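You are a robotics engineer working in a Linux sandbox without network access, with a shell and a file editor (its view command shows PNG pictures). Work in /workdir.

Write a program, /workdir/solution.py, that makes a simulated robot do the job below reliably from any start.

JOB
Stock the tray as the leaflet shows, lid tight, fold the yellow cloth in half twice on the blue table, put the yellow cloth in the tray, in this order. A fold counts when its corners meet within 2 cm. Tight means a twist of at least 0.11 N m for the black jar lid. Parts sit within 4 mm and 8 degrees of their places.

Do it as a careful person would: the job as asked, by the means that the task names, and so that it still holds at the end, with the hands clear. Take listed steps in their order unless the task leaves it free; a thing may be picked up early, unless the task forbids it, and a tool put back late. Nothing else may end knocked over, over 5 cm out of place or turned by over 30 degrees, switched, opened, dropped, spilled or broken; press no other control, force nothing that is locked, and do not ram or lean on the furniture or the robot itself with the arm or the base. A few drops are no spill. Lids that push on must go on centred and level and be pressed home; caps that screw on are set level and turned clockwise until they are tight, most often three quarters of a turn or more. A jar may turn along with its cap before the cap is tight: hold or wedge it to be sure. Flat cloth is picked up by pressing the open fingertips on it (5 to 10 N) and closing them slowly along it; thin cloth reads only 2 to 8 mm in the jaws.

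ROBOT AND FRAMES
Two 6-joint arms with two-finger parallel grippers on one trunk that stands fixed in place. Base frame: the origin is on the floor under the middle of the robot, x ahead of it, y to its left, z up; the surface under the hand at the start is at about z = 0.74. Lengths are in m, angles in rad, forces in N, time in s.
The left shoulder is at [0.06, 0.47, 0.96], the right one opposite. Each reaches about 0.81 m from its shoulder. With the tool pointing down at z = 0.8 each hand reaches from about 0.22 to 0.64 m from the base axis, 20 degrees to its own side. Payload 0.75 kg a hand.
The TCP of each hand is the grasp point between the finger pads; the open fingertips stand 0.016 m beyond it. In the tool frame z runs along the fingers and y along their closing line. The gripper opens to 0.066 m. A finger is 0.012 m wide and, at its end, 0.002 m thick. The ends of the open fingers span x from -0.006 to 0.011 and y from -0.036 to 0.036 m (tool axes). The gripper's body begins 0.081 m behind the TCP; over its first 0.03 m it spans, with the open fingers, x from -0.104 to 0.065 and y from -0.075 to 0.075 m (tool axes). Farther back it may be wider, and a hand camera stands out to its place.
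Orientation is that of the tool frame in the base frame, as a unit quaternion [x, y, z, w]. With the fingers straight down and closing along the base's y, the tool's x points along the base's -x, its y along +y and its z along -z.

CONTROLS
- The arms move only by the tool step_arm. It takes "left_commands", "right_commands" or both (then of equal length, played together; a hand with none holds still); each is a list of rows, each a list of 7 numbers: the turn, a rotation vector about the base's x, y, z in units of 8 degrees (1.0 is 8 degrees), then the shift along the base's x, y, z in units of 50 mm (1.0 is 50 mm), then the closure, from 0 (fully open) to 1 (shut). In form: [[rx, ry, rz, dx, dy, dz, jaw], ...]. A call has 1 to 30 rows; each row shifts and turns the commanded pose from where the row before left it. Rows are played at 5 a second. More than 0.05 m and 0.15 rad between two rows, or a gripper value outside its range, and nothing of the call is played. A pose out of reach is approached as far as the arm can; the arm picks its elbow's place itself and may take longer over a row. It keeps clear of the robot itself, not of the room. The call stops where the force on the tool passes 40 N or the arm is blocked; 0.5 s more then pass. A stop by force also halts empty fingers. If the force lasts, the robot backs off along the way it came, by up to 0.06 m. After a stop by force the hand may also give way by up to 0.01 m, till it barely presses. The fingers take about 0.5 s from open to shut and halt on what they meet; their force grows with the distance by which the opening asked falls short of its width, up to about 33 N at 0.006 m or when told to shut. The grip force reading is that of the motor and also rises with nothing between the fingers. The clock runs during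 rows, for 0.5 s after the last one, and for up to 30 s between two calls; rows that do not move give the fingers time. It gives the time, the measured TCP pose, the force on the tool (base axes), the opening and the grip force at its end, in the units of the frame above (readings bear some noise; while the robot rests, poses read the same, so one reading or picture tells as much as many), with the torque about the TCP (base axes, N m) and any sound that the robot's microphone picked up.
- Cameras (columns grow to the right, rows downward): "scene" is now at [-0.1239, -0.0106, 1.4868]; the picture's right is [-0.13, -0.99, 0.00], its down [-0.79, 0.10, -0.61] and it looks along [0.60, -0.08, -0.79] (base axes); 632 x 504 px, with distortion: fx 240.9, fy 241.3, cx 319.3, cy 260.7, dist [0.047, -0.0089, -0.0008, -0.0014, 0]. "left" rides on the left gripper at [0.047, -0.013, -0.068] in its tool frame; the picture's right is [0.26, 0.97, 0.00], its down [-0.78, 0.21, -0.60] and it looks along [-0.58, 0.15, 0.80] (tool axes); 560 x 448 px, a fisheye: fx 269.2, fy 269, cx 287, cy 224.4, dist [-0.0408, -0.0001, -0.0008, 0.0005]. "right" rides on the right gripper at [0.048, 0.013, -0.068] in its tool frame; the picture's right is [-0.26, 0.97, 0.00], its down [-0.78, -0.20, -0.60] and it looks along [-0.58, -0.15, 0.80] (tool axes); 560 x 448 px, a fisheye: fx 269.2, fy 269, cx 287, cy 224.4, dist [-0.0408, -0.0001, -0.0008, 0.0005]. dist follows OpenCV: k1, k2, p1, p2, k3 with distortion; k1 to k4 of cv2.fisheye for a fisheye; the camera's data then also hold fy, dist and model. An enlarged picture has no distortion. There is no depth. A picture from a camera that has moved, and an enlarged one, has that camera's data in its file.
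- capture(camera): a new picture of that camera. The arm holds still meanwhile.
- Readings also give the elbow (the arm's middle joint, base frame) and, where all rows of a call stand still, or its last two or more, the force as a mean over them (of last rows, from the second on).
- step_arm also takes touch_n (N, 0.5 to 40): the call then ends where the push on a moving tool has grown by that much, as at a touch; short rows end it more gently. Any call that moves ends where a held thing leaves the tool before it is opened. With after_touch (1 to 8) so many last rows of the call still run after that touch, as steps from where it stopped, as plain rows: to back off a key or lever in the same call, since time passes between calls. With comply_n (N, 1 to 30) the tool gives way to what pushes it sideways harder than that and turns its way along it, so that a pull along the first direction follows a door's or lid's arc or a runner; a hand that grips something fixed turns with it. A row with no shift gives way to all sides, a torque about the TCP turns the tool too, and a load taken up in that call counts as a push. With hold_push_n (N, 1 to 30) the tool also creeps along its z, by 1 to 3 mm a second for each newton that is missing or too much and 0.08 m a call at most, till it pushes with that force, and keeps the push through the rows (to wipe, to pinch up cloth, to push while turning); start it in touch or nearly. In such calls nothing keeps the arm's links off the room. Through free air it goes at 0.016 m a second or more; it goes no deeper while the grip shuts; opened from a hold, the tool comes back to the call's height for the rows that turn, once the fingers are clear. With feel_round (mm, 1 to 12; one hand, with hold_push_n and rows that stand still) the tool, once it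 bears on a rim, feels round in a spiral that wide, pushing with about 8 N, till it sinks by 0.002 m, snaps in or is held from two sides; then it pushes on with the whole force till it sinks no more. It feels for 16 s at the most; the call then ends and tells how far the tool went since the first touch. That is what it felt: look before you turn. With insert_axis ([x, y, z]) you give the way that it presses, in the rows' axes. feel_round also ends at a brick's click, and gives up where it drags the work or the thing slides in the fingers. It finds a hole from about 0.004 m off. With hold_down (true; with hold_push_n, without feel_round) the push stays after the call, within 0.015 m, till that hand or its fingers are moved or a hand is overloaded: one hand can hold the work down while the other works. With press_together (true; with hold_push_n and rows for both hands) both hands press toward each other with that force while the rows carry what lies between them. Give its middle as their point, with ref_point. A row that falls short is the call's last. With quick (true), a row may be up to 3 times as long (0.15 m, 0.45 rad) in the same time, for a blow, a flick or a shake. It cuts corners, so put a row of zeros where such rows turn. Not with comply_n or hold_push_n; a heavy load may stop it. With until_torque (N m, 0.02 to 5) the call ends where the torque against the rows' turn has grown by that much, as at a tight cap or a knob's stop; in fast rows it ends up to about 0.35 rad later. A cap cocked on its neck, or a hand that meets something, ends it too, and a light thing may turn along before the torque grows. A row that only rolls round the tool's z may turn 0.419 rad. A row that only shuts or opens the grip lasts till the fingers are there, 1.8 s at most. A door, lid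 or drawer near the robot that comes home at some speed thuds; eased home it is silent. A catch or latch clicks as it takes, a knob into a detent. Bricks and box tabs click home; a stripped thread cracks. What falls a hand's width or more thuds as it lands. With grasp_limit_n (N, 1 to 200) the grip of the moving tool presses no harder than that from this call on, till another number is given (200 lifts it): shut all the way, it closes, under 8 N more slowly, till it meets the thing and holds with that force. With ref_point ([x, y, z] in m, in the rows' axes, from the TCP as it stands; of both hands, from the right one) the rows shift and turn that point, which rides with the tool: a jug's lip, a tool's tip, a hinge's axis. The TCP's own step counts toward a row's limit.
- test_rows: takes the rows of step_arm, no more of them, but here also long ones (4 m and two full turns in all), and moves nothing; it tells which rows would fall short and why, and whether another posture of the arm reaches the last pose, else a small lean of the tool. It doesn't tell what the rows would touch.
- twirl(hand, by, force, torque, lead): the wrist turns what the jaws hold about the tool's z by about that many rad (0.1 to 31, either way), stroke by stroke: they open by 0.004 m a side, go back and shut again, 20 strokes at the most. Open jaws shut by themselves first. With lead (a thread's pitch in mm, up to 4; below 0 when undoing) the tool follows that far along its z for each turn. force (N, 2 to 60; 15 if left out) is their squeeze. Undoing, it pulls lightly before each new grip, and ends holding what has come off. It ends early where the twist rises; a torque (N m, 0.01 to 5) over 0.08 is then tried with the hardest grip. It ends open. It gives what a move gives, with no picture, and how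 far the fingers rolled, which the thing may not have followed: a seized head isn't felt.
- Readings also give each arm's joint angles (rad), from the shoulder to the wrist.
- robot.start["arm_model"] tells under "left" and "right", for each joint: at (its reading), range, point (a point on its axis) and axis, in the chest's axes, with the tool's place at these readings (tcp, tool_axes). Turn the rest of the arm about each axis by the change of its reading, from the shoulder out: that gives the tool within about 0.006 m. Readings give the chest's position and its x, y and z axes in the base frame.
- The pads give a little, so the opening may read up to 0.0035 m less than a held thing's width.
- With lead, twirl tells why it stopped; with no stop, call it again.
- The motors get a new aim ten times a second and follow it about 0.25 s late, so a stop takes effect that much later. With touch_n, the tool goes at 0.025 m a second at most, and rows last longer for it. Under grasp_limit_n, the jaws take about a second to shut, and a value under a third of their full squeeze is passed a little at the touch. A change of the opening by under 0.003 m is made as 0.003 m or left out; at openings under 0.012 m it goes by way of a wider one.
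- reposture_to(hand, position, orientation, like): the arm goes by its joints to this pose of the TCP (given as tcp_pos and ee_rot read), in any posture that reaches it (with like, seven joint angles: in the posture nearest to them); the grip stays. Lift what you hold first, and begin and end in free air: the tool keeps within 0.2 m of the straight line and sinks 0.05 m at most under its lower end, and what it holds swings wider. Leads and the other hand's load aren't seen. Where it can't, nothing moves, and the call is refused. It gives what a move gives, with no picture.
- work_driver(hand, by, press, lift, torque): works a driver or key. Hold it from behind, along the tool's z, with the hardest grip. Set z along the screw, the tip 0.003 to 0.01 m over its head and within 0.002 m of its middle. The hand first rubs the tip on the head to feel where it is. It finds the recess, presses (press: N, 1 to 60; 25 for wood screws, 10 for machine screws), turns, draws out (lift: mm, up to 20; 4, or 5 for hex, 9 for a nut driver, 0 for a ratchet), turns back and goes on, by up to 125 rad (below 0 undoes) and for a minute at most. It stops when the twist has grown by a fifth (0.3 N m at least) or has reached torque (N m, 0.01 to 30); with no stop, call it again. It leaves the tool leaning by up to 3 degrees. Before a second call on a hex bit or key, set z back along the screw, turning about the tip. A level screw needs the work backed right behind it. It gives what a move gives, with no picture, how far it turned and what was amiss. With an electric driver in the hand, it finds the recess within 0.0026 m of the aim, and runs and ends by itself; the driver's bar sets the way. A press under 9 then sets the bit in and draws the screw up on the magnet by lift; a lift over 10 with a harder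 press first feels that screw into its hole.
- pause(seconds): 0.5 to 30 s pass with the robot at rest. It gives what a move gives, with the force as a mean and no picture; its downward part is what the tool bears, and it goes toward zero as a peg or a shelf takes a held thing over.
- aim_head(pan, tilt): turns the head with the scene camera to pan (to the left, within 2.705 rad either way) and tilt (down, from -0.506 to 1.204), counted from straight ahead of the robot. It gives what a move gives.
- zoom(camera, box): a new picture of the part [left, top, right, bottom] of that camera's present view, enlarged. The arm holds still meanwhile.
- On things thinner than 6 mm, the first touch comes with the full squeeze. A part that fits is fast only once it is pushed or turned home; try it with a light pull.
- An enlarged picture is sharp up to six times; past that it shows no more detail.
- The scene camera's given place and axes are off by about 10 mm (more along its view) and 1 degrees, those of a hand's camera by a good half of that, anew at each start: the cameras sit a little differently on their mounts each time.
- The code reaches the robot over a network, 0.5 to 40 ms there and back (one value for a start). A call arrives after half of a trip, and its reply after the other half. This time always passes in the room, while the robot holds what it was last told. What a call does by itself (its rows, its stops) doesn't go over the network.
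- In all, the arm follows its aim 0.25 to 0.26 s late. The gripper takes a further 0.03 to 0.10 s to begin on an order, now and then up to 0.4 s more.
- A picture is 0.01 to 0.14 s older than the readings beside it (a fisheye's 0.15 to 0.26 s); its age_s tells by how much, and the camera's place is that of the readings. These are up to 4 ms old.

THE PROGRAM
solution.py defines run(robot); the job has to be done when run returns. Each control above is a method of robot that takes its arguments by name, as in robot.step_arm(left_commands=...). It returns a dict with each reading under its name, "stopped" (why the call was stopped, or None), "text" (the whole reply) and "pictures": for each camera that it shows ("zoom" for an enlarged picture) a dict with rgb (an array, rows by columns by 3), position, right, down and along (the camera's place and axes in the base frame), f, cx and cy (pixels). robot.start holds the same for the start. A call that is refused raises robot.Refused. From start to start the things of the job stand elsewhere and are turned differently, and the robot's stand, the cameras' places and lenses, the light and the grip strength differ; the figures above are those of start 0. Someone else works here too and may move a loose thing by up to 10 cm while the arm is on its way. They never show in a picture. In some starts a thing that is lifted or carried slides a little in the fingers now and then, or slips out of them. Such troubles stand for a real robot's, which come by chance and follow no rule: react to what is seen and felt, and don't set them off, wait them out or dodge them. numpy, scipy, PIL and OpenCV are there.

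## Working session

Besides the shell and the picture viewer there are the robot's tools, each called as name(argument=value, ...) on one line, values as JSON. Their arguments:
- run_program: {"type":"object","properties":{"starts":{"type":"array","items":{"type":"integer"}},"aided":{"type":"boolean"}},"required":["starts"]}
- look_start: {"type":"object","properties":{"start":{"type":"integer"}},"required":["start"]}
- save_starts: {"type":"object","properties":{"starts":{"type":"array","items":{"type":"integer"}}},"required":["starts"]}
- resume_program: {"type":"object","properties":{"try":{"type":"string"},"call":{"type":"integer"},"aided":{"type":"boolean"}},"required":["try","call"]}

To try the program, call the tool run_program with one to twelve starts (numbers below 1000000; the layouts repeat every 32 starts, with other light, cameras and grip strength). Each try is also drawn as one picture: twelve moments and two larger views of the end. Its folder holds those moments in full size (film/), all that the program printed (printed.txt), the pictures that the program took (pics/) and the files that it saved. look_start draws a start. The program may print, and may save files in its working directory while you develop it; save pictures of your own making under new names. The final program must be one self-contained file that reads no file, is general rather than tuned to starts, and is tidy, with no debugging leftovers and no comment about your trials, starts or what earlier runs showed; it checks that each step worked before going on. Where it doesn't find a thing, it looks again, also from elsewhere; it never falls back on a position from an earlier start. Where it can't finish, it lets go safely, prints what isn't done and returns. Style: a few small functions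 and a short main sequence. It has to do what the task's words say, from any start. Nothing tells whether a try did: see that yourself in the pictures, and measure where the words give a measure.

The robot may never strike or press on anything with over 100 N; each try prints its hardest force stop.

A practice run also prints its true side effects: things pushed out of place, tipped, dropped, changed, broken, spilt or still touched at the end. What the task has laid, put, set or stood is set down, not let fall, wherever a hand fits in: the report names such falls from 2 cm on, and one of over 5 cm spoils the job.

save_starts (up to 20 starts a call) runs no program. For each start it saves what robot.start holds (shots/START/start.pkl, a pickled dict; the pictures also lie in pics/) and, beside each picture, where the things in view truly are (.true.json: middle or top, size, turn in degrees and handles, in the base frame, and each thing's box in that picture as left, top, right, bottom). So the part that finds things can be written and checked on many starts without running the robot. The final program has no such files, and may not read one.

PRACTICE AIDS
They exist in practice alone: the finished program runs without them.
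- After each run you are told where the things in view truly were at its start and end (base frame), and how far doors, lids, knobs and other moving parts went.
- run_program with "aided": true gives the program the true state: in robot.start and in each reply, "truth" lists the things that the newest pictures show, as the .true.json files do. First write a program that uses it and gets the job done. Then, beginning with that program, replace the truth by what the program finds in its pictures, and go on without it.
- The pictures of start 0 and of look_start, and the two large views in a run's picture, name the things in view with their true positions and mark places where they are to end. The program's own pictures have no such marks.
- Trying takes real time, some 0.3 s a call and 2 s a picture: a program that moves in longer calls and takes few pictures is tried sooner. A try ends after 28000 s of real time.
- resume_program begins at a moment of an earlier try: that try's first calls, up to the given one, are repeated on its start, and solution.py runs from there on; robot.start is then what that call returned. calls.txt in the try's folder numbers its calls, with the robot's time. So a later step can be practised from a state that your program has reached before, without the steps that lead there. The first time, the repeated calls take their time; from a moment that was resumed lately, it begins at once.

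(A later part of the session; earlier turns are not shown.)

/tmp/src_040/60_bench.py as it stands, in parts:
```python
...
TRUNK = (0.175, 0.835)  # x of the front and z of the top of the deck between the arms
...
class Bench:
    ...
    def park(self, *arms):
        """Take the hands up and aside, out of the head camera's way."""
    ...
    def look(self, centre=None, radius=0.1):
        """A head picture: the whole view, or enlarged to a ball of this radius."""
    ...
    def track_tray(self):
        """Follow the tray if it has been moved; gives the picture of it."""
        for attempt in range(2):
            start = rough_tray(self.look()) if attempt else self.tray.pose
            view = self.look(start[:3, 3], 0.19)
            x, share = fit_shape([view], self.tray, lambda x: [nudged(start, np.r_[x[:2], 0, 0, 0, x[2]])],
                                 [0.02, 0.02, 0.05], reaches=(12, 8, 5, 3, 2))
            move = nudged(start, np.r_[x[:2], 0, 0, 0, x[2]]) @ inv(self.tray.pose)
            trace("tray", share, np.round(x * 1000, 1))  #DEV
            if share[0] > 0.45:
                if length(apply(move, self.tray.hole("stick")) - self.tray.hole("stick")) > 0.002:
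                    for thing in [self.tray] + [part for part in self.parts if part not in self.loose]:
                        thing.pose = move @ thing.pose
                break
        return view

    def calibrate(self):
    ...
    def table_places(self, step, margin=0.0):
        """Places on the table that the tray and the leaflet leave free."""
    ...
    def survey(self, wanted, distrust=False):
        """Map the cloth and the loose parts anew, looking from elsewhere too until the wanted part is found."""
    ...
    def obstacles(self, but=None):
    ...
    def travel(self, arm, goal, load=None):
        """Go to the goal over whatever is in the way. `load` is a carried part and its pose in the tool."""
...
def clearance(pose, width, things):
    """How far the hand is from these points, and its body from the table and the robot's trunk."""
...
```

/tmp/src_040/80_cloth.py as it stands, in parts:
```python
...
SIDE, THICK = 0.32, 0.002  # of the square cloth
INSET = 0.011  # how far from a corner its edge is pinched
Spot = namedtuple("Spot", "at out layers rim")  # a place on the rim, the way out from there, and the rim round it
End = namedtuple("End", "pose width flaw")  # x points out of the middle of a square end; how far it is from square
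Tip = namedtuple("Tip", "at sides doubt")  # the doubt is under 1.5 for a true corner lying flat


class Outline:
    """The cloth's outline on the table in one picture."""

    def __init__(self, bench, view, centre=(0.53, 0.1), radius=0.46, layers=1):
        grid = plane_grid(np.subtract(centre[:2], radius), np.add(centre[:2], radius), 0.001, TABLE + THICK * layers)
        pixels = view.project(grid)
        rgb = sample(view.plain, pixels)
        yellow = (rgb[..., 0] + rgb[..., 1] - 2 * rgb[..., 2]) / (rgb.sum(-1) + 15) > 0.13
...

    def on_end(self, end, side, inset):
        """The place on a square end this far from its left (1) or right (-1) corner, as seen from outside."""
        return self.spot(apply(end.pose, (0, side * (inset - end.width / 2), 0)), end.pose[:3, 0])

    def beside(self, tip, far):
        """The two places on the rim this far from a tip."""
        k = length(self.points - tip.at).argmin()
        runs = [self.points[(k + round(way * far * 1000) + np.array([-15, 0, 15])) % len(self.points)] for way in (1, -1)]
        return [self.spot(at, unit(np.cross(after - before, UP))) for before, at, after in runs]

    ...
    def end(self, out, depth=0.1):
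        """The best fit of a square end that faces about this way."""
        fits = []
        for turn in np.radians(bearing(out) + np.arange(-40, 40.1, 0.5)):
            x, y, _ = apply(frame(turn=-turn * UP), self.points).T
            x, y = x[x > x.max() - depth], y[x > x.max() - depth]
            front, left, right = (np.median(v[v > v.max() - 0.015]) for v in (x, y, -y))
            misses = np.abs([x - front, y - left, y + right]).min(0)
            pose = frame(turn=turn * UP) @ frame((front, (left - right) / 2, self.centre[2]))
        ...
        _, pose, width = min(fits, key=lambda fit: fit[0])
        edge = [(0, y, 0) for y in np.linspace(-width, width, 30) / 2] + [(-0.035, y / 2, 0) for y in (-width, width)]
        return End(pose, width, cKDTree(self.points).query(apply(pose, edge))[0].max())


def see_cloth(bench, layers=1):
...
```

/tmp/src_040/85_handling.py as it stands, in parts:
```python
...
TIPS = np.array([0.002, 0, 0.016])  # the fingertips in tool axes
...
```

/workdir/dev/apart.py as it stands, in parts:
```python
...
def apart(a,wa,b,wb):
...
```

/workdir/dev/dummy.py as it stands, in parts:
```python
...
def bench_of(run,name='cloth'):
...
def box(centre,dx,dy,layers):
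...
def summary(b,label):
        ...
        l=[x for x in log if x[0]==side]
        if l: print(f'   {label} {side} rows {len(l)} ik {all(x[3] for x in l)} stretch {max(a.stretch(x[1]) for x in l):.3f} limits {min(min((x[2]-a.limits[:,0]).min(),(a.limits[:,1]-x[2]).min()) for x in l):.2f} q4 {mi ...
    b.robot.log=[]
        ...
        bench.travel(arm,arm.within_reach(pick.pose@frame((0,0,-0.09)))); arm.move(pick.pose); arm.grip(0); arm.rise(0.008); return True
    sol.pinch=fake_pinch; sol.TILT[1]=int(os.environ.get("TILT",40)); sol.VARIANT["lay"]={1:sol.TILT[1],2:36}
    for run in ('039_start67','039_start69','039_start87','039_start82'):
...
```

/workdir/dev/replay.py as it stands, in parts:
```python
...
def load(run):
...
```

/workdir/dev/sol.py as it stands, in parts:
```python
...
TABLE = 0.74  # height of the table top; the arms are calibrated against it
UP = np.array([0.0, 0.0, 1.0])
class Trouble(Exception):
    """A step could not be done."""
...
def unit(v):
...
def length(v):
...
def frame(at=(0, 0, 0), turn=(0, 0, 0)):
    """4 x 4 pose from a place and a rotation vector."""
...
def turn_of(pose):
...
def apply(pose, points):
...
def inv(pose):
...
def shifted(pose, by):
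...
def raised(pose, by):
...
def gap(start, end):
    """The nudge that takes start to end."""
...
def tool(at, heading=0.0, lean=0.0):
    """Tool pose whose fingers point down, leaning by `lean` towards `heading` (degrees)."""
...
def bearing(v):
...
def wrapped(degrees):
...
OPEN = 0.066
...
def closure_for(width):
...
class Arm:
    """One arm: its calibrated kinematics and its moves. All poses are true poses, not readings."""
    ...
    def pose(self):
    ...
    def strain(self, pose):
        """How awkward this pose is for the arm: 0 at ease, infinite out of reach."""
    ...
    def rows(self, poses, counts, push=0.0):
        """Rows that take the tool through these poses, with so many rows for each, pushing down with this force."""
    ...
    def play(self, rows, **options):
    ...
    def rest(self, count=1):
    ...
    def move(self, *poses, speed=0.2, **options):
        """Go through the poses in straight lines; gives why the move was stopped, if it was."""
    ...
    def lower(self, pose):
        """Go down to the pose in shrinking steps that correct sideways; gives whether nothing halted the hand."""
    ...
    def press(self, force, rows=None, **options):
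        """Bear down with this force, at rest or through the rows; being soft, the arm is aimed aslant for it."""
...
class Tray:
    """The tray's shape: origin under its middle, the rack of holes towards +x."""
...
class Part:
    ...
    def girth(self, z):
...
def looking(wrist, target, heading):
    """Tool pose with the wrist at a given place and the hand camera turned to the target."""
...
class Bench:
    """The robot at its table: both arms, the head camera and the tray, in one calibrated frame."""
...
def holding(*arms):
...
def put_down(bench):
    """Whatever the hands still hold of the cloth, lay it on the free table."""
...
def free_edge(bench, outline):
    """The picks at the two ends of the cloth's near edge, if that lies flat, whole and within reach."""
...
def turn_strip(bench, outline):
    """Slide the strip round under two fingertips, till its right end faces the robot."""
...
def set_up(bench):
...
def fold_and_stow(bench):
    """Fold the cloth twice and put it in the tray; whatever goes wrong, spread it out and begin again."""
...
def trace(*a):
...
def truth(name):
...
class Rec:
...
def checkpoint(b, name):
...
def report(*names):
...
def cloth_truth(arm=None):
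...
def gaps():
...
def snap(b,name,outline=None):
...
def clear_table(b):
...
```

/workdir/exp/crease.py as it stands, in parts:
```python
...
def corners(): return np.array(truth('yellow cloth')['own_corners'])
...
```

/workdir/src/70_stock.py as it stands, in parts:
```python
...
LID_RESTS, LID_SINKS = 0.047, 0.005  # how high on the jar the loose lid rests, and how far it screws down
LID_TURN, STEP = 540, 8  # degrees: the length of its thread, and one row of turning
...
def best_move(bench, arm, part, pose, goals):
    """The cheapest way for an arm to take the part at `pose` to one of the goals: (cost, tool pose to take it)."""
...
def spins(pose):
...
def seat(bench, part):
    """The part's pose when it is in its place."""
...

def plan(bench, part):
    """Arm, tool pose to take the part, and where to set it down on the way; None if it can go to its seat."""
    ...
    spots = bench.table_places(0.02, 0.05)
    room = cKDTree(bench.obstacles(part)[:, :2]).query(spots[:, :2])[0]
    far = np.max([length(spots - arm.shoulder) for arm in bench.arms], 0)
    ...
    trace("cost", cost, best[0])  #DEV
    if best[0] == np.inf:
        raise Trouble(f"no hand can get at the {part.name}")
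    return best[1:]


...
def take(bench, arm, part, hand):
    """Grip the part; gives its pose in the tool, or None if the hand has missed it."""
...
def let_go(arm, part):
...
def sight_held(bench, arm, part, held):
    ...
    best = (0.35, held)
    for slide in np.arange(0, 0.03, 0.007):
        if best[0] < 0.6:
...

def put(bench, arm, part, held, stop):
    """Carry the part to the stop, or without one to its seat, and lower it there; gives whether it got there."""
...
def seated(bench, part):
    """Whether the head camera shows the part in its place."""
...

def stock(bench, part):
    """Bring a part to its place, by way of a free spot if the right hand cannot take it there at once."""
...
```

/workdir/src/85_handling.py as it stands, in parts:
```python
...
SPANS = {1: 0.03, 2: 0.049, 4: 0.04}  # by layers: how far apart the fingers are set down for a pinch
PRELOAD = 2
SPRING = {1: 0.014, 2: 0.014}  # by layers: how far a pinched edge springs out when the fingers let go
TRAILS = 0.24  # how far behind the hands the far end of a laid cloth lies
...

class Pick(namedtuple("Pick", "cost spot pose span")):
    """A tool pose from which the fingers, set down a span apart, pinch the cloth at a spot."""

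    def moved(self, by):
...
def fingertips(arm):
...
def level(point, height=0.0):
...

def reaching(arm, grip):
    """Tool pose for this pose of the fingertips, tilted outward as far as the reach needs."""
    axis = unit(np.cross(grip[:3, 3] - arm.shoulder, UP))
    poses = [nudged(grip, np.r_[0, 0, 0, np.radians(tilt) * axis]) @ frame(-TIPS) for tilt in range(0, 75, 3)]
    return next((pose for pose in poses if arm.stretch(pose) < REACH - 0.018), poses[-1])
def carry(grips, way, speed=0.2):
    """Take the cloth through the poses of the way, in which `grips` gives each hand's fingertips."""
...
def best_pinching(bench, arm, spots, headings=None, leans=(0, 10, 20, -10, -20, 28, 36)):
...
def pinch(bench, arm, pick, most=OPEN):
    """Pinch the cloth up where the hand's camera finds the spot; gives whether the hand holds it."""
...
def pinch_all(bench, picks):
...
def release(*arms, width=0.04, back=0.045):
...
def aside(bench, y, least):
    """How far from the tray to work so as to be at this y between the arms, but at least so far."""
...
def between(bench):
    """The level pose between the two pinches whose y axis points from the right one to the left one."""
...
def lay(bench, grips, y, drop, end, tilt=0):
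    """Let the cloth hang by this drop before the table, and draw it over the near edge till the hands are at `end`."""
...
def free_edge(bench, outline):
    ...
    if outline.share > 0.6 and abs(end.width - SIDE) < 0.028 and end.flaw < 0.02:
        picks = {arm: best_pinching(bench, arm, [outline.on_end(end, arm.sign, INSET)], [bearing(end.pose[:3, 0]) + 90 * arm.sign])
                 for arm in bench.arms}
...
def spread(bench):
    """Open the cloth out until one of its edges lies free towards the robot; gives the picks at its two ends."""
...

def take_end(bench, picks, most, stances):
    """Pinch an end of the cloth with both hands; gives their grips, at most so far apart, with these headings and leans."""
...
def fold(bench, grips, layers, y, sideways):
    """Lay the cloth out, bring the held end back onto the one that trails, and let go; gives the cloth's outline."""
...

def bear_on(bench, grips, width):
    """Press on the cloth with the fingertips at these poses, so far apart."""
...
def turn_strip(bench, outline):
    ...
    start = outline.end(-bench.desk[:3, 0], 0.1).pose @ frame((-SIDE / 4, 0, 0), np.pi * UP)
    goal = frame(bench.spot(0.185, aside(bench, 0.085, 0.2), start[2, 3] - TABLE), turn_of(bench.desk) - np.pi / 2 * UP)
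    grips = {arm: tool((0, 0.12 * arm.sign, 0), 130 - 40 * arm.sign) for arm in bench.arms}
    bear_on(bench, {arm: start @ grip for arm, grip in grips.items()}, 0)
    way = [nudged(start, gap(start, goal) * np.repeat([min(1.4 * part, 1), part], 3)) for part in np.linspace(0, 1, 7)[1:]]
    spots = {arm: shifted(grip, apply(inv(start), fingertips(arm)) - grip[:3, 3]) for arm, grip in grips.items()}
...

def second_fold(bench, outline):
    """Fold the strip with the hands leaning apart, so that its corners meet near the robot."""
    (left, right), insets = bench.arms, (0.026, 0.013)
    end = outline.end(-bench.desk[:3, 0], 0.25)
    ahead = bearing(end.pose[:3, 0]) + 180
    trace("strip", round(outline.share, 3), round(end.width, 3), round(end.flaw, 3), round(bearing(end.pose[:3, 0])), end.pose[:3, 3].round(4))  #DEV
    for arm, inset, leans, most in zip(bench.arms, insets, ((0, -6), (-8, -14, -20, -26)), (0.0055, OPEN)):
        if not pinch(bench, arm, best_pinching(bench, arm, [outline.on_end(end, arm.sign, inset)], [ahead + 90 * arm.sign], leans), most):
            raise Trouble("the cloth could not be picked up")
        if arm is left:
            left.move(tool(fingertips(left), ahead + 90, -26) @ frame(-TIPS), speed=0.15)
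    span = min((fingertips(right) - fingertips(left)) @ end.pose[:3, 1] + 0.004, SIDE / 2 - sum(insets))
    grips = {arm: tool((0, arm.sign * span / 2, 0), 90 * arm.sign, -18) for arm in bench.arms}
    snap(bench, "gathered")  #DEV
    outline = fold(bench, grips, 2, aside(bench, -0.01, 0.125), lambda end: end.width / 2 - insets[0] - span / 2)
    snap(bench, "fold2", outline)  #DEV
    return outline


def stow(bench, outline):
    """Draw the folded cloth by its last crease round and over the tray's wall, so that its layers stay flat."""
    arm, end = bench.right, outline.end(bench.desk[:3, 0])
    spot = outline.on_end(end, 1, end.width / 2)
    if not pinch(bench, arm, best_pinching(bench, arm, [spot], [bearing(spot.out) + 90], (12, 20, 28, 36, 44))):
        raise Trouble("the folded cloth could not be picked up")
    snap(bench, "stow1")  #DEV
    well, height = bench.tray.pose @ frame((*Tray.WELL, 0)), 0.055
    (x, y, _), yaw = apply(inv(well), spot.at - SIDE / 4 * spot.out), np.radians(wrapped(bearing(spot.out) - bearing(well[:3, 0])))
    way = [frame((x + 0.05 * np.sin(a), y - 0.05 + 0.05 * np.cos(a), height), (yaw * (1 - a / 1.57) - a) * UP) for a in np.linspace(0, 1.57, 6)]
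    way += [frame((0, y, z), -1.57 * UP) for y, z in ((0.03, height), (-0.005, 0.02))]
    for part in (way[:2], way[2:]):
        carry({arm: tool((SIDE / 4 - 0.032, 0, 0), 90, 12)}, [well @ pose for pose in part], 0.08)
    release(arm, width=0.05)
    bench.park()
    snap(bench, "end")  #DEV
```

```bash
cd /workdir; cp -r src /tmp/src_041; python3 - <<'E'
import re
def sub(f,a,b,n=1):
    s=open(f).read(); assert s.count(a)>=1,(f,a); open(f,'w').write(s.replace(a,b,n))
def block(f,start,end,new):
    s=open(f).read(); i=s.index(start); j=s.index(end,i) if end else len(s); open(f,'w').write(s[:i]+new+s[j:])

# ---- cloth outline: ends know their corners
f='src/80_cloth.py'
sub(f,'''End = namedtuple("End", "pose width flaw")  # x points out of the middle of a square end; how far it is from square
Tip = namedtuple("Tip", "at sides doubt")  # the doubt is under 1.5 for a true corner lying flat
''','''Tip = namedtuple("Tip", "at sides doubt")  # the doubt is under 1.5 for a true corner lying flat


class End(namedtuple("End", "pose width flaw corners")):
    """A square end of the cloth: x points out of its middle, and the flaw is how far it is from square."""

    def place(self, side, inset, back=0.0):
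        """The place this far along the end from its left (1) or right (-1) corner, and so far back from it."""
        return self.corners[side] + inset * unit(self.corners[-side] - self.corners[side]) - back * self.pose[:3, 0]
''')
block(f,'    def on_end(','    def beside(','''    def on_end(self, end, side, inset):
        return self.spot(self.points[length(self.points - end.place(side, inset, -0.005)).argmin()], end.pose[:3, 0])

''')
sub(f,'''        return End(pose, width, cKDTree(self.points).query(apply(pose, edge))[0].max())''',
'''        corners = {side: self.points[(self.points @ (pose[:3, 0] + side * pose[1, 1] * pose[:3, 1])).argmax()] for side in (1, -1)}
        return End(pose, width, cKDTree(self.points).query(apply(pose, edge))[0].max(), corners)''')

f='src/85_handling.py'
block(f,'SPRING = ','\n\nclass Pick','''HEMS = {1: {1: 0.024, -1: 0.024}, 2: {1: 0.026, -1: 0.013}}  # by layers and side: how far from its corner an end is pinched
SPRING = {1: 0.012, 2: 0.007}  # by layers: how far a pinched end reaches beyond the fingers when they let go
TILT = 45  # fingers that point along the cloth by so many degrees leave less of a kink in it
''')
sub(f,'outline.on_end(end, arm.sign, INSET)','outline.on_end(end, arm.sign, HEMS[1][arm.sign])')
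block(f,'def take_end(','def bear_on(','''def fold(bench, end, layers, tilt, lean):
    """Bring the held corners down on those of this end and let go; gives the cloth's outline."""
    out, turn = end.pose[:3, 0], frame(turn=turn_of(end.pose)) @ frame(turn=(0, np.radians(tilt), 0))
    grips = {arm: frame(level(end.place(arm.sign, HEMS[layers][arm.sign], SPRING[layers]))) @ turn @ tool((0, 0, 0), 90 * arm.sign, lean)
             for arm in bench.arms}
    far = (end.pose[:3, 3] - between(bench)[:3, 3]) @ out
    path = (0.26, 0.05), (0.205, 0.095), (0.14, 0.115), (0.05, 0.065), (0.015, 0.018 + 0.004 * layers)
    way = [frame(z * UP - x * out) for x, z in path if x < far]
    trace("aim", layers, [end.corners[s].round(4).tolist() for s in (1, -1)], round(bearing(out)))  #DEV
    carry(grips, way[:-1], 0.1); way = way[-1:]; snap(bench, "over"); [trace("eye", a.side, a.look() and 0) for a in bench.arms]  #DEV
    carry(grips, way, 0.1)
    carry(grips, [frame((0.004 + 0.004 * layers) * UP)], 0.05)
    snap(bench, "held")  #DEV
    release(*grips, width=SPANS[layers], back=0.02)
    bench.park()
    return see_cloth(bench, 2 * layers)


def first_fold(bench):
    """Lay the cloth out by one edge and bring that back onto the one that trails."""
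    if not pinch_all(bench, spread(bench)):
        raise Trouble("the cloth could not be picked up")
    span = min(length(fingertips(bench.left) - fingertips(bench.right)) + 0.004, SIDE - sum(HEMS[1].values()))
    grips = {arm: tool((0, arm.sign * span / 2, 0), -90 * arm.sign) for arm in bench.arms}
    lay(bench, grips, aside(bench, 0.06, 0.2), 0.3, max(TRUNK[0] + 0.16 - bench.desk[0, 3], 0.025) + 0.24, TILT)
    outline = see_cloth(bench)
    end = outline.end(-between(bench)[:3, 0])
    snap(bench, "lay", outline)  #DEV
    trace("trailing", 1, round(end.width, 3), round(end.flaw, 3), round(bearing(end.pose[:3, 0])), end.pose[:3, 3].round(4))  #DEV
    if abs(end.width - SIDE) > 0.02 or end.flaw > 0.022 or apply(inv(end.pose), between(bench)[:3, 3])[0] > -0.195:
        raise Trouble("the cloth did not lie flat")
    outline = fold(bench, end, 1, TILT, 0)
    snap(bench, "fold1", outline)  #DEV
    return outline


''')
sub(f,'aside(bench, 0.085, 0.2), start[2, 3] - TABLE)','aside(bench, 0.02, 0.13), start[2, 3] - TABLE)')
sub(f,'grips = {arm: tool((0, 0.12 * arm.sign, 0), 130 - 40 * arm.sign) for arm in bench.arms}','grips = {bench.left: tool((-0.04, 0.11, 0), 90), bench.right: tool((0, -0.12, 0), 170)}')
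sub(f,'gap(start, goal) * np.repeat([min(1.4 * part, 1), part], 3)','gap(start, goal) * [min(1.4 * part, 1), part ** 2, 1, 1, 1, part]')
block(f,'def second_fold(',None,'''def second_fold(bench, outline):
    """Bring the strip's near end over onto its far one, with the hands leaning apart."""
    (left, right), near, far = bench.arms, outline.end(-bench.desk[:3, 0], 0.25), outline.end(bench.desk[:3, 0], 0.25)
    ahead = bearing(near.pose[:3, 0]) + 180
    trace("strip", round(outline.share, 3), round(near.width, 3), round(near.flaw, 3), round(far.width, 3), round(far.flaw, 3), round(ahead), [near.corners[s].round(4).tolist() for s in (1, -1)])  #DEV
    for arm, leans, most in (left, (0, -6), 0.0055), (right, (-8, -14, -20, -26), OPEN):
        spot = outline.on_end(near, arm.sign, HEMS[2][arm.sign])
        if not pinch(bench, arm, best_pinching(bench, arm, [spot], [ahead + 90 * arm.sign], leans), most):
            raise Trouble("the cloth could not be picked up")
        if arm is left:
            left.move(tool(fingertips(left), ahead + 90, -26) @ frame(-TIPS), speed=0.15)
    snap(bench, "gathered")  #DEV
    outline = fold(bench, far, 2, 0, -18)
    snap(bench, "fold2", outline)  #DEV
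    return outline


def stow(bench, outline):
    """Draw the folded cloth by its last crease round and over the tray's wall, so that its layers stay flat."""
    arm, end = bench.right, outline.end(-bench.desk[:3, 0])
    spot = outline.on_end(end, 1, end.width / 2)
    if not pinch(bench, arm, best_pinching(bench, arm, [spot], [bearing(spot.out) - 90], (12, 20, 28, 36, 44))):
        raise Trouble("the folded cloth could not be picked up")
    snap(bench, "stow1")  #DEV
    well, height = bench.tray.pose @ frame((*Tray.WELL, 0)), 0.055
    (x, y, _), yaw = apply(inv(well), spot.at - SIDE / 4 * spot.out), np.radians(wrapped(bearing(spot.out) - bearing(-well[:3, 0])))
    way = [frame((x - x * np.sin(a), y - x + x * np.cos(a), height), (yaw * (1 - a / 1.57) + a) * UP) for a in np.linspace(0, 1.57, 6)]
    way += [frame((0, y, z), 1.57 * UP) for y, z in ((0.03, height), (-0.005, 0.02))]
    for part in (way[:2], way[2:]):
        carry({arm: tool((0.032 - SIDE / 4, 0, 0), 90, 12)}, [well @ pose for pose in part], 0.08)
    release(arm, width=0.05)
    bench.park()
    snap(bench, "end")  #DEV
''')

# ---- tray shift, tightening, blockers
f='src/60_bench.py'
sub(f,'''                    for thing in [self.tray] + [part for part in self.parts if part not in self.loose]:
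                        thing.pose = move @ thing.pose
                break
        return view
''','''                    self.move_tray(move)
                break
        return view

    def move_tray(self, move):
        for thing in [self.tray] + [part for part in self.parts if part not in self.loose]:
            thing.pose = move @ thing.pose
''')
f='src/70_stock.py'
sub(f,'for slide in np.arange(0, 0.03, 0.007):','for slide in np.arange(0, min(part.height - part.grip + 0.004, 0.03), 0.007):')
block(f,'def plan(','    room = cKDTree','''def plan(bench, part, wanted):
    """Arm, tool pose to take the part, and where to set it down out of the wanted part's way or on its own; None is its seat."""
    right, seats = bench.right, spins(seat(bench, part))
    cost, hand = best_move(bench, right, part, part.pose, seats) if part is wanted else (np.inf, None)
    best = (cost, right, hand, None)
    spots = bench.table_places(0.02, 0.05)
    spots = spots if part is wanted else spots[length(spots - wanted.pose[:3, 3]) > 0.16]
''')
sub(f,'''    if best[0] == np.inf:
        raise Trouble(f"no hand can get at the {part.name}")
    return best[1:]
''','''    return best[1:] if best[0] < np.inf else None


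def next_move(bench, wanted):
    """The part to move and the plan for it: the wanted one, or else the nearest one that may be in its way."""
    parts = [part for part in bench.loose if part.pose is not None]
    for part in sorted(parts, key=lambda part: length(part.pose[:3, 3] - wanted.pose[:3, 3]))[:3]:
        if way := plan(bench, part, wanted):
            return part, *way
    raise Trouble(f"no hand can get at the {wanted.name}")
''')
block(f,'def stock(',None,'''def stock(bench, wanted):
    """Bring a part to its place, by way of a free spot if the right hand cannot take it there at once."""
    misses = 0
    for _ in range(10):
        bench.survey(wanted, distrust=misses % 3 == 2)
        part, arm, hand, stop = next_move(bench, wanted)
        trace("plan", part.name, arm.side, hand[:3, 3], np.round(hand[:3, 2], 2), None if stop is None else (stop[:3, 3], stop[:3, 2]))  #DEV
        held = take(bench, arm, part, hand)
        if held is None:
            misses += 1
            continue
        start = part.pose
        done = put(bench, arm, part, held, stop)
        if not done and arm.width > part.girth(part.grip):
            put(bench, arm, part, held, start)
        let_go(arm, part)
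        if done and stop is None and seated(bench, part):
            part.pose = seat(bench, part)
            bench.loose.remove(part)
            return
    raise Trouble(f"the {wanted.name} could not be brought to its place")


def draw_tray(bench, goal):
    """Slide the tray to this pose by its near wall, unless it is about there."""
    arm, grip = bench.right, tool((0.004 - Tray.HALF[0], -0.075, 0.03), 90)
    for _ in range(3):
        bench.park()
        bench.track_tray()
        trace("draw", np.round(gap(bench.tray.pose, goal) * ([1e3] * 3 + [57] * 3), 1))  #DEV
        if length(gap(bench.tray.pose, goal) * [1, 1, 1, 0, 0, 0.15]) < 0.018:
            return
        arm.closure = closure_for(0.04)
        bench.travel(arm, raised(bench.tray.pose @ grip, 0.04))
        if arm.lower(bench.tray.pose @ grip) and arm.grip(0) > 0.004:
            arm.move(goal @ grip, speed=0.05)
            bench.move_tray(goal @ inv(bench.tray.pose))
        arm.grip(0.04)
        arm.move(raised(arm.pose, 0.05))
    raise Trouble("the tray could not be moved")


def on_lid(lid, heading):
    return tool(apply(lid.pose, UP * 0.007), heading) @ frame(-TIPS * UP)


def stroke(bench, arm, lid):
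    """Headings of the longest clockwise turn that the hand can give the lid."""
    things, best, headings = bench.obstacles(lid), [], []
    for heading in range(168, -180, -STEP):
        fits = arm.strain(on_lid(lid, heading)) < np.inf and clearance(on_lid(lid, heading), OPEN, things) > 0.002
        headings = headings + [heading] if fits else []
        best = max(best, headings, key=len)
    return best[max(len(best) // 2 - 12, 0):][:24]


def turn_lid(arm, lid, steps, share):
    """Press the gripped lid down with a share of the grip's force and turn it by some steps; gives the twists."""
    axis, twists, force = frame(lid.pose[:3, 3]), [], max(share * arm.reply["right_grip_force"], 14)
    arm.drive[1] = 1
    arm.play(arm.rows([arm.pose], [1], force) + arm.rest())
    start=arm.pose; trace("loaded", arm.force)  #DEV
    for run in np.array_split(range(steps), steps // 9 + 1):
        turns = [axis @ frame(turn=np.radians(-STEP * (k + 1)) * UP) @ inv(axis) @ arm.pose for k in range(len(run))]
        if arm.press(force, arm.rows(turns, [1] * len(turns), force)):
            arm.push = 0.0
            return []
        twists.append(arm.reply["right_ft_torque"][2])
    a=arm.pose  #DEV
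    arm.move(arm.pose)
    trace("unloaded", steps, round(np.degrees(np.arccos(-a[2,2]))), round(force,1), twists, "slid", np.round(1000*(apply(a,TIPS)-apply(start,TIPS)),1), "back", np.round(1000*(fingertips(arm)-apply(a,TIPS)),1), arm.force)  #DEV
    return twists


def screw_down(bench, lid):
    """Turn the lid stroke by stroke, pressing the jar fast in its hole; gives whether the twist has risen enough."""
    arm, turned, idle, share = bench.right, 0, [], 0.5
    headings = stroke(bench, arm, lid)
    for _ in range(14 * (len(headings) > 5)):
        lid.pose = raised(lid.pose, seat(bench, lid)[2, 3] - LID_SINKS * min(turned / LID_TURN, 1) - lid.pose[2, 3])
        if take(bench, arm, lid, on_lid(lid, headings[0])) is None:
            bench.park()
            bench.track_tray()
            lid.pose = seat(bench, lid)
            continue
        twists = turn_lid(arm, lid, len(headings) - 1, share)
        let_go(arm, lid)
        bench.look(apply(bench.tray.pose,(0.06,0.04,0.03)),0.12); j,l,t=truth('white tester jar'),truth('black jar lid'),truth('wooden tray'); trace("twist", turned, round(np.mean(twists or 0),2), *((j['yaw'], l['yaw'], l['centre'][2], t['centre'][:2], t['yaw']) if j else ()))  #DEV
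        if turned < LID_TURN / 2:
            idle += twists
        elif turned >= LID_TURN and twists:
            if np.mean(twists) > np.median(idle) + TIGHT:
                return True
            share = min(share + 0.07, 0.7)
        turned += STEP * (len(headings) - 1) * bool(twists)
    return False


def tighten(bench, lid):
    """Screw the lid down with the hand upright, for which the tray may have to stand nearer for a while."""
    home, out = bench.tray.pose, (lid.pose[:3, 3] - bench.right.shoulder) * [1, 1, 0]
    draw_tray(bench, shifted(home, -unit(out) * max(length(out) - 0.568, 0)))
    tight = screw_down(bench, lid)
    draw_tray(bench, home)
    lid.pose = raised(seat(bench, lid), -LID_SINKS)
    if not tight:
        raise Trouble("the lid did not get tight")


''')
sub(f,'PLAY = ','TIGHT = 0.11  # N m\nPLAY = ')
E
grep -n "stops = " -B3 -A12 src/70_stock.py; cat dev/plan.py; ls shots | head -40 | tr '\n' ' '; python3 -c "
import json;print(json.load(open('/workdir/shots/14/'+[f for f in __import__('os').listdir('/workdir/shots/14') if 'true' in f][0])) if 0 else __import__('os').listdir('/workdir/shots/14'))"; ls shots/14/pics
```

```text
78-        if best[0] < 6 + 2 * tried:
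79-            break
80-        upright = resting(part, spot)
81:        stops = [(best_move(bench, right, part, upright, seats)[0] + 2, upright)]
82-        for heading in range(-135, 181, 45) if part.pose[2, 2] < 0.5 else ():
83-            pose = resting(part, spot, heading)
84-            stops.append((2 + min(best_move(bench, right, part, pose, seats)[0],
85-                                  best_move(bench, right, part, pose, spins(upright))[0] / 4 + stops[0][0]), pose))
86-        for later, pose in sorted(stops, key=lambda stop: stop[0]):
87-            for arm in bench.arms if later < best[0] else ():
88-                now, hand = best_move(bench, arm, part, part.pose, spins(pose))
89-                best = min(best, (later + now / 4, arm, hand, pose), key=lambda b: b[0])
90-    trace("cost", cost, best[0])  #DEV
91-    return best[1:] if best[0] < np.inf else None
92-
93-
from find import *
for run in sorted(glob.glob('/workdir/runs/010_*')):
    b=bench_of(run); b.survey(b.parts[0]); print(run[-2:])
    for p in b.parts:
        t0=time.time(); out=[]
        for k in range(4):
            try: arm,hand,goals=plan(b,p)
            except Trouble as e: out.append('FAIL'); break
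            held=inv(hand)@p.pose; c,h2=best_placing(arm,p,held,goals,b.obstacles(p)); p.pose=h2@held
            f=lambda h:f'l{np.degrees(np.arccos(-h[2,2]*.99999)):.0f} h{bearing(np.cross(h[:3,1],UP)):.0f}'
            out.append(f'{arm.side[0]} {f(hand)} -> {np.round(p.pose[:2,3],2)} {f(h2)} c{c:.1f}')
            if b.tray.covers(p.pose[:3,3]): break
        print('  ',p.name,' | '.join(out),f'{time.time()-t0:.1f}s')
0 1 10 11 12 13 14 15 16 17 18 19 2 20 21 22 23 24 25 26 27 28 29 3 30 31 4 5 6 7 8 9 ['start.pkl', 'pics']
000_left.json
000_left.png
000_left.true.json
000_right.json
000_right.png
000_right.true.json
000_scene.json
000_scene.png
000_scene.true.json
```

```bash
cd /workdir; python3 - <<'E'
def sub(f,a,b,n=1):
    s=open(f).read(); assert s.count(a)>=1,(f,a); open(f,'w').write(s.replace(a,b,n))
f='src/70_stock.py'
sub(f,'def draw_tray(bench, goal):\n    """Slide the tray to this pose by its near wall, unless it is about there."""','def draw_tray(bench, goal, near):\n    """Slide the tray by its front wall till it is so near to this pose."""')
sub(f,'0.15]) < 0.018:','0.15]) < near:')
sub(f,'max(length(out) - 0.568, 0)))','max(length(out) - 0.568, 0)), 0.016)')
sub(f,'draw_tray(bench, home)','draw_tray(bench, home, 0.03)')
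E
cat > exp/both.py <<'E'
VARIANT={'limit':1100}
def eyes(b,name,outline):
    out=b.desk[:3,0]*(-1 if name=='fold1' else 1); end=outline.end(out)
    for s in ((1,-1) if name=='fold1' else (1,)):
        v=b.look(end.corners[s],0.05); trace('zoom',name,s)
    if name=='fold2':
        t=end.corners[1]; b.travel(b.left,looking(t+(-0.03,0.17,0.24),t,-80)); b.left.look(); trace('eye2'); b.park()
_snap=snap
def snap(b,name,outline=None):
    if name=='over': return trace('snap over',cloth_truth(),gaps(),[(a.side,fingertips(a).round(3),a.width) for a in b.arms if holding(a)])
    _snap(b,name,outline)
    if name in('fold1','fold2'): eyes(b,name,outline)
def run(robot):
    robot=Rec(robot); b=Bench(robot); set_up(b); checkpoint(b,'step')
    try:
        for part in b.parts[:2]: stock(b,part)
        checkpoint(b,'lid'); tighten(b,b.parts[1]); b.park(); b.look(apply(b.tray.pose,(0.06,0.04,0.03)),0.12); report('white tester jar','black jar lid','wooden tray')
    except Trouble as e: print(e); trace('trouble',e); put_down(b)
    clear_table(b); b.park()
    try: fold_and_stow(b)
    except (Trouble,robot.Refused) as e: print(e)
E
python3 build.py exp/both.py; python3 -c "
import json
for t in json.load(open('/workdir/shots/8/pics/000_scene.true.json')): print({k:v for k,v in t.items() if k not in ('box','corners','own_corners')})" | cut -c1-220
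```

```text
Traceback (most recent call last):
  File "<string>", line 3, in <module>
    for t in json.load(open('/workdir/shots/8/pics/000_scene.true.json')): print({k:v for k,v in t.items() if k not in ('box','corners','own_corners')})
                                                                                                 ^^^^^^^
AttributeError: 'str' object has no attribute 'items'
```

```bash
cd /workdir; python3 -c "
import json
d=json.load(open('/workdir/shots/8/pics/000_scene.true.json')); print(d.keys())
for t in d['things']: print({k:v for k,v in t.items() if k not in ('box','corners','own_corners')})" | cut -c1-220
python3 - <<'E'
s=open('/workdir/dev/dummy.py').read()
i=s.index("    sol.pinch=fake_pinch")
s=s[:i]+'''    sol.pinch=fake_pinch; sol.snap=lambda *a:None; sol.Arm.look=lambda *a:None; sol.cloth_truth=lambda *a:None
    for run in ('039_start67','039_start69','039_start87','039_start82'):
        b=bench_of(run); b.heap=b.heap[:0]; print(run,b.desk[:3,3],b.spot(0,0)); b.look=lambda *a:type('V',(),{'rgb':0})
        def see(bench,layers=1):
            if holding(b.left):
                h=between(b)[:3,3]; see.last=h[:2]-(0.24,0); return box(h-(0.14,0,0),0.2,SIDE/layers,layers)
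            if layers==4: return box(b.spot(0.265,aside(b,0.02,0.13)),0.16,0.16,4)
            return box(see.last+(0.08,0),0.16,SIDE*2/layers,layers)
        sol.see_cloth=see
        flat=box(b.spot(0.22,0.22),SIDE,SIDE,1); sol.spread=lambda bench:free_edge(bench,flat)
        o=first_fold(b); summary(b,'fold1')
        turn_strip(b,o); summary(b,'turn')
        o=second_fold(b,box(b.spot(0.185,aside(b,0.02,0.13)),SIDE,0.16,2)); print('   tilts',[[round(np.degrees(np.arcsin(x[1][0,2]))) for x in b.robot.log if x[0]==s and x[1][2,3]<0.78 and x[1][0,3]>0.52][-1:] for s in('left','right')]); summary(b,'fold2')
        stow(b,o); summary(b,'stow')
        lid=b.parts[1]; b.track_tray=lambda:None; sol.screw_down=lambda b,lid:print('   stroke',len(stroke(b,b.right,lid)),b.tray.pose[:3,3]) or True
        b.right.grip=lambda *a:0.008
        tighten(b,lid); summary(b,'lid')
'''
open('/workdir/dev/dummy.py','w').write(s)
E
python3 dev/dummy.py
```

```text
dict_keys(['time_s', 'things'])
{'name': 'white tester jar', 'centre': [0.502, 0.214, 0.766], 'size': [0.044, 0.044, 0.052], 'yaw': 130.0, 'tilt': 0, 'foot_top_z': [0.74, 0.792]}
{'name': 'tester spray', 'centre': [0.611, 0.081, 0.779], 'size': [0.03, 0.03, 0.078], 'yaw': 102.0, 'tilt': 0, 'foot_top_z': [0.74, 0.817]}
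{'name': 'orange roll-on', 'centre': [0.343, 0.042, 0.775], 'size': [0.02, 0.02, 0.07], 'yaw': -9.0, 'tilt': 0, 'foot_top_z': [0.74, 0.81]}
{'name': 'massage stick', 'centre': [0.431, 0.026, 0.749], 'size': [0.022, 0.022, 0.088], 'yaw': -119.0, 'tilt': 88, 'foot_top_z': [0.734, 0.765]}
{'name': 'black jar lid', 'centre': [0.538, 0.003, 0.747], 'size': [0.046, 0.046, 0.015], 'yaw': -108.0, 'tilt': 0, 'foot_top_z': [0.74, 0.755]}
{'name': 'yellow cloth', 'centre': [0.587, 0.379, 0.758], 'top_z': 0.812, 'lies_open': 0.3}
{'name': 'blue table', 'top': [0.596, 0.068, 0.74], 'size': [0.915, 0.59], 'yaw': 90.0}
{'name': 'tray', 'top': [0.466, -0.232, 0.746], 'size': [0.226, 0.226], 'yaw': -90.0}
{'name': 'wooden tray', 'centre': [0.5, -0.232, 0.755], 'size': [0.24, 0.308, 0.03], 'yaw': -90.0, 'tilt': 0, 'foot_top_z': [0.74, 0.77]}
039_start67 [0.25 0.   0.74] [ 0.25   -0.1483  0.74  ]
   fold1 left rows 105 ik True stretch 0.512 limits 0.37 q4 0.53 clear 0.013
   fold1 right rows 106 ik True stretch 0.565 limits 0.32 q4 0.76 clear 0.013
   turn left rows 76 ik True stretch 0.576 limits 0.16 q4 0.85 clear 0.046
   turn right rows 82 ik True stretch 0.589 limits 0.07 q4 1.05 clear 0.053
   tilts [[11], [13]]
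   fold2 left rows 87 ik True stretch 0.571 limits 0.12 q4 0.39 clear 0.024
   fold2 right rows 89 ik True stretch 0.576 limits 0.08 q4 0.68 clear -0.019
   stow left rows 2 ik True stretch 0.387 limits 0.55 q4 1.50 clear 0.249
   stow right rows 136 ik True stretch 0.582 limits 0.16 q4 0.76 clear -0.001
   stroke 24 [ 0.4428 -0.2782  0.74  ]
   lid right rows 2 ik True stretch 0.385 limits 0.56 q4 1.52 clear 0.263
039_start69 [0.25 0.   0.74] [ 0.25   -0.0465  0.74  ]
   fold1 left rows 109 ik True stretch 0.469 limits 0.43 q4 0.35 clear 0.013
   fold1 right rows 107 ik True stretch 0.593 limits 0.01 q4 0.79 clear 0.013
   turn left rows 73 ik True stretch 0.583 limits 0.13 q4 0.69 clear 0.046
   turn right rows 83 ik True stretch 0.585 limits 0.13 q4 0.97 clear 0.036
   tilts [[5], [21]]
   fold2 left rows 91 ik True stretch 0.574 limits 0.14 q4 0.35 clear 0.024
   fold2 right rows 83 ik True stretch 0.575 limits 0.03 q4 0.44 clear -0.025
   stow left rows 2 ik True stretch 0.387 limits 0.57 q4 1.48 clear 0.250
   stow right rows 135 ik True stretch 0.571 limits 0.12 q4 0.55 clear -0.003
   stroke 24 [ 0.3955 -0.2124  0.74  ]
   lid right rows 94 ik True stretch 0.441 limits 0.59 q4 0.47 clear -0.002
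039_start87 [0.3  0.   0.74] [ 0.3    -0.1018  0.74  ]
   fold1 left rows 106 ik True stretch 0.520 limits 0.36 q4 0.46 clear 0.012
   fold1 right rows 105 ik True stretch 0.593 limits -0.00 q4 0.82 clear 0.014
   turn left rows 76 ik True stretch 0.576 limits 0.13 q4 0.73 clear 0.041
   turn right rows 82 ik True stretch 0.589 limits 0.06 q4 1.06 clear 0.044
   tilts [[20], [25]]
   fold2 left rows 93 ik True stretch 0.574 limits 0.05 q4 0.46 clear 0.016
   fold2 right rows 81 ik True stretch 0.575 limits 0.01 q4 0.43 clear -0.020
   stow left rows 2 ik True stretch 0.387 limits 0.55 q4 1.49 clear 0.247
   stow right rows 135 ik True stretch 0.588 limits 0.06 q4 0.73 clear -0.002
   stroke 24 [ 0.4268 -0.2718  0.74  ]
   lid right rows 100 ik True stretch 0.452 limits 0.58 q4 0.44 clear -0.002
039_start82 [0.25 0.   0.74] [ 0.25  -0.195  0.74 ]
   fold1 left rows 105 ik True stretch 0.512 limits 0.40 q4 0.51 clear 0.013
   fold1 right rows 106 ik True stretch 0.565 limits 0.31 q4 0.77 clear 0.012
   turn left rows 76 ik True stretch 0.576 limits 0.15 q4 0.82 clear 0.073
   turn right rows 82 ik True stretch 0.589 limits 0.06 q4 1.05 clear 0.054
   tilts [[12], [13]]
   fold2 left rows 95 ik True stretch 0.571 limits 0.12 q4 0.36 clear 0.025
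   fold2 right rows 87 ik True stretch 0.577 limits 0.07 q4 0.68 clear 0.012
   stow left rows 2 ik True stretch 0.387 limits 0.57 q4 1.48 clear 0.248
   stow right rows 140 ik True stretch 0.582 limits 0.04 q4 0.77 clear -0.001
   stroke 24 [ 0.4503 -0.3244  0.74  ]
   lid right rows 2 ik True stretch 0.385 limits 0.57 q4 1.51 clear 0.262
```

```bash
cd /workdir; python3 - <<'E'
def sub(f,a,b,n=1):
    s=open(f).read(); assert s.count(a)>=1,(f,a); open(f,'w').write(s.replace(a,b,n))
f='src/85_handling.py'
sub(f,'def fold(bench, end, layers, tilt, lean):','def fold(bench, end, layers, tilt, leans):')
sub(f,'''90 * arm.sign, lean)
             for arm in bench.arms}
    far''','''90 * arm.sign, lean)
             for arm, lean in zip(bench.arms, leans)}
    far''')
sub(f,'fold(bench, end, 1, TILT, 0)','fold(bench, end, 1, TILT, (0, 0))')
sub(f,'fold(bench, far, 2, 0, -18)','fold(bench, far, 2, 0, (-26, -8))')
sub('dev/dummy.py',"clear {min(clearance(x[1],0.03,things) for x in l):.3f}'","clear {min(clearance(x[1],0.03,things) for x in l):.3f} at {min(l,key=lambda x:clearance(x[1],0.03,things))[1][:3,3].round(3)}'")
E
python3 build.py exp/both.py; python3 dev/dummy.py | grep -v "left rows 2\|fold1\|turn"
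```

```text
039_start67 [0.25 0.   0.74] [ 0.25   -0.1483  0.74  ]
   tilts [[8], [18]]
   fold2 left rows 97 ik True stretch 0.575 limits 0.11 q4 0.39 clear 0.015 at [0.584 0.086 0.761]
   fold2 right rows 91 ik True stretch 0.575 limits 0.10 q4 0.69 clear -0.010 at [ 0.586 -0.054  0.769]
   stow right rows 136 ik True stretch 0.582 limits 0.16 q4 0.76 clear -0.001 at [ 0.406 -0.332  0.755]
   stroke 24 [ 0.4428 -0.2782  0.74  ]
   lid right rows 2 ik True stretch 0.385 limits 0.56 q4 1.52 clear 0.263 at [ 0.303 -0.449  1.054]
039_start69 [0.25 0.   0.74] [ 0.25   -0.0465  0.74  ]
   tilts [[3], [26]]
   fold2 left rows 97 ik True stretch 0.572 limits 0.12 q4 0.35 clear 0.024 at [0.29  0.141 0.755]
   fold2 right rows 83 ik True stretch 0.575 limits 0.06 q4 0.35 clear -0.019 at [0.579 0.004 0.758]
   stow right rows 135 ik True stretch 0.571 limits 0.12 q4 0.55 clear -0.003 at [ 0.412 -0.229  0.751]
   stroke 24 [ 0.3955 -0.2124  0.74  ]
   lid right rows 94 ik True stretch 0.441 limits 0.59 q4 0.47 clear -0.002 at [ 0.276 -0.256  0.772]
039_start87 [0.3  0.   0.74] [ 0.3    -0.1018  0.74  ]
   tilts [[18], [29]]
   fold2 left rows 95 ik True stretch 0.573 limits 0.04 q4 0.46 clear -0.007 at [0.632 0.095 0.758]
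   fold2 right rows 82 ik True stretch 0.575 limits 0.03 q4 0.38 clear -0.011 at [ 0.631 -0.049  0.763]
   stow right rows 135 ik True stretch 0.588 limits 0.06 q4 0.73 clear -0.002 at [ 0.469 -0.283  0.752]
   stroke 24 [ 0.4268 -0.2718  0.74  ]
   lid right rows 100 ik True stretch 0.452 limits 0.58 q4 0.44 clear -0.002 at [ 0.333 -0.308  0.773]
039_start82 [0.25 0.   0.74] [ 0.25  -0.195  0.74 ]
   tilts [[8], [18]]
   fold2 left rows 97 ik True stretch 0.575 limits 0.10 q4 0.36 clear 0.015 at [0.584 0.086 0.761]
   fold2 right rows 91 ik True stretch 0.576 limits 0.10 q4 0.69 clear 0.020 at [ 0.586 -0.053  0.769]
   stow right rows 140 ik True stretch 0.582 limits 0.04 q4 0.77 clear -0.001 at [ 0.414 -0.379  0.755]
   stroke 24 [ 0.4503 -0.3244  0.74  ]
   lid right rows 2 ik True stretch 0.385 limits 0.57 q4 1.51 clear 0.262 at [ 0.303 -0.449  1.054]
```

```bash
cd /workdir; python3 - <<'E'
def sub(f,a,b,n=1):
    s=open(f).read(); assert s.count(a)>=1,(f,a); open(f,'w').write(s.replace(a,b,n))
f='src/85_handling.py'
sub(f,'''def reaching(arm, grip):
    """Tool pose for this pose of the fingertips, tilted outward as far as the reach needs."""
    axis = unit(np.cross(grip[:3, 3] - arm.shoulder, UP))
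''','''def reaching(arm, grip, out=None):
    """Tool pose for this pose of the fingertips, tilted outward as far as the reach needs."""
    axis = unit(np.cross(grip[:3, 3] - arm.shoulder if out is None else out, UP))
''')
sub(f,'''    out, turn = end.pose[:3, 0], frame(turn=turn_of(end.pose)) @ frame(turn=(0, np.radians(tilt), 0))
    grips = {arm: frame(level(end.place(arm.sign, HEMS[layers][arm.sign], SPRING[layers]))) @ turn @ tool((0, 0, 0), 90 * arm.sign, lean)
             for arm, lean in zip(bench.arms, leans)}
''','''    out, turn, grips = end.pose[:3, 0], frame(turn=turn_of(end.pose)) @ frame(turn=(0, np.radians(tilt), 0)), {}
    for arm, lean in zip(bench.arms, leans):
        at = frame(level(end.place(arm.sign, HEMS[layers][arm.sign], SPRING[layers])))
        grips[arm] = reaching(arm, at @ turn @ tool((0, 0, 0), 90 * arm.sign, lean), bench.desk[:3, 0]) @ frame(TIPS)
''')
sub(f,'(-26, -8))','(-24, -10))')
E
python3 build.py exp/both.py; python3 dev/dummy.py | grep -v "left rows 2\|turn\|lid\|stroke\|stow"
```

```text
039_start67 [0.25 0.   0.74] [ 0.25   -0.1483  0.74  ]
   fold1 left rows 105 ik True stretch 0.512 limits 0.37 q4 0.53 clear 0.013 at [0.343 0.194 0.76 ]
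   fold1 right rows 106 ik True stretch 0.565 limits 0.32 q4 0.76 clear 0.013 at [ 0.343 -0.074  0.76 ]
   tilts [[14], [30]]
   fold2 left rows 90 ik True stretch 0.567 limits 0.14 q4 0.26 clear 0.024 at [0.29  0.078 0.754]
   fold2 right rows 94 ik True stretch 0.570 limits -0.32 q4 0.55 clear 0.009 at [ 0.581 -0.052  0.766]
039_start69 [0.25 0.   0.74] [ 0.25   -0.0465  0.74  ]
   fold1 left rows 109 ik True stretch 0.469 limits 0.43 q4 0.35 clear 0.013 at [0.339 0.289 0.759]
   fold1 right rows 107 ik True stretch 0.593 limits 0.01 q4 0.79 clear 0.013 at [0.353 0.019 0.758]
   tilts [[3], [59]]
   fold2 left rows 106 ik True stretch 0.576 limits 0.12 q4 0.35 clear 0.024 at [0.29  0.141 0.755]
   fold2 right rows 106 ik True stretch 0.573 limits -0.95 q4 0.38 clear -0.016 at [0.574 0.012 0.76 ]
039_start87 [0.3  0.   0.74] [ 0.3    -0.1018  0.74  ]
   fold1 left rows 106 ik True stretch 0.520 limits 0.36 q4 0.46 clear 0.012 at [0.339 0.233 0.759]
   fold1 right rows 105 ik True stretch 0.593 limits -0.00 q4 0.82 clear 0.014 at [ 0.353 -0.035  0.759]
   tilts [[25], [50]]
   fold2 left rows 96 ik True stretch 0.574 limits -0.26 q4 0.13 clear 0.024 at [0.632 0.09  0.765]
   fold2 right rows 91 ik True stretch 0.574 limits -0.87 q4 0.44 clear 0.003 at [ 0.626 -0.045  0.762]
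039_start82 [0.25 0.   0.74] [ 0.25  -0.195  0.74 ]
   fold1 left rows 105 ik True stretch 0.512 limits 0.40 q4 0.51 clear 0.013 at [0.343 0.194 0.759]
   fold1 right rows 106 ik True stretch 0.565 limits 0.31 q4 0.77 clear 0.012 at [ 0.343 -0.074  0.759]
   tilts [[14], [30]]
   fold2 left rows 91 ik True stretch 0.567 limits 0.14 q4 0.23 clear 0.025 at [0.29  0.078 0.754]
   fold2 right rows 93 ik True stretch 0.571 limits -0.28 q4 0.56 clear 0.025 at [ 0.292 -0.044  0.789]
```

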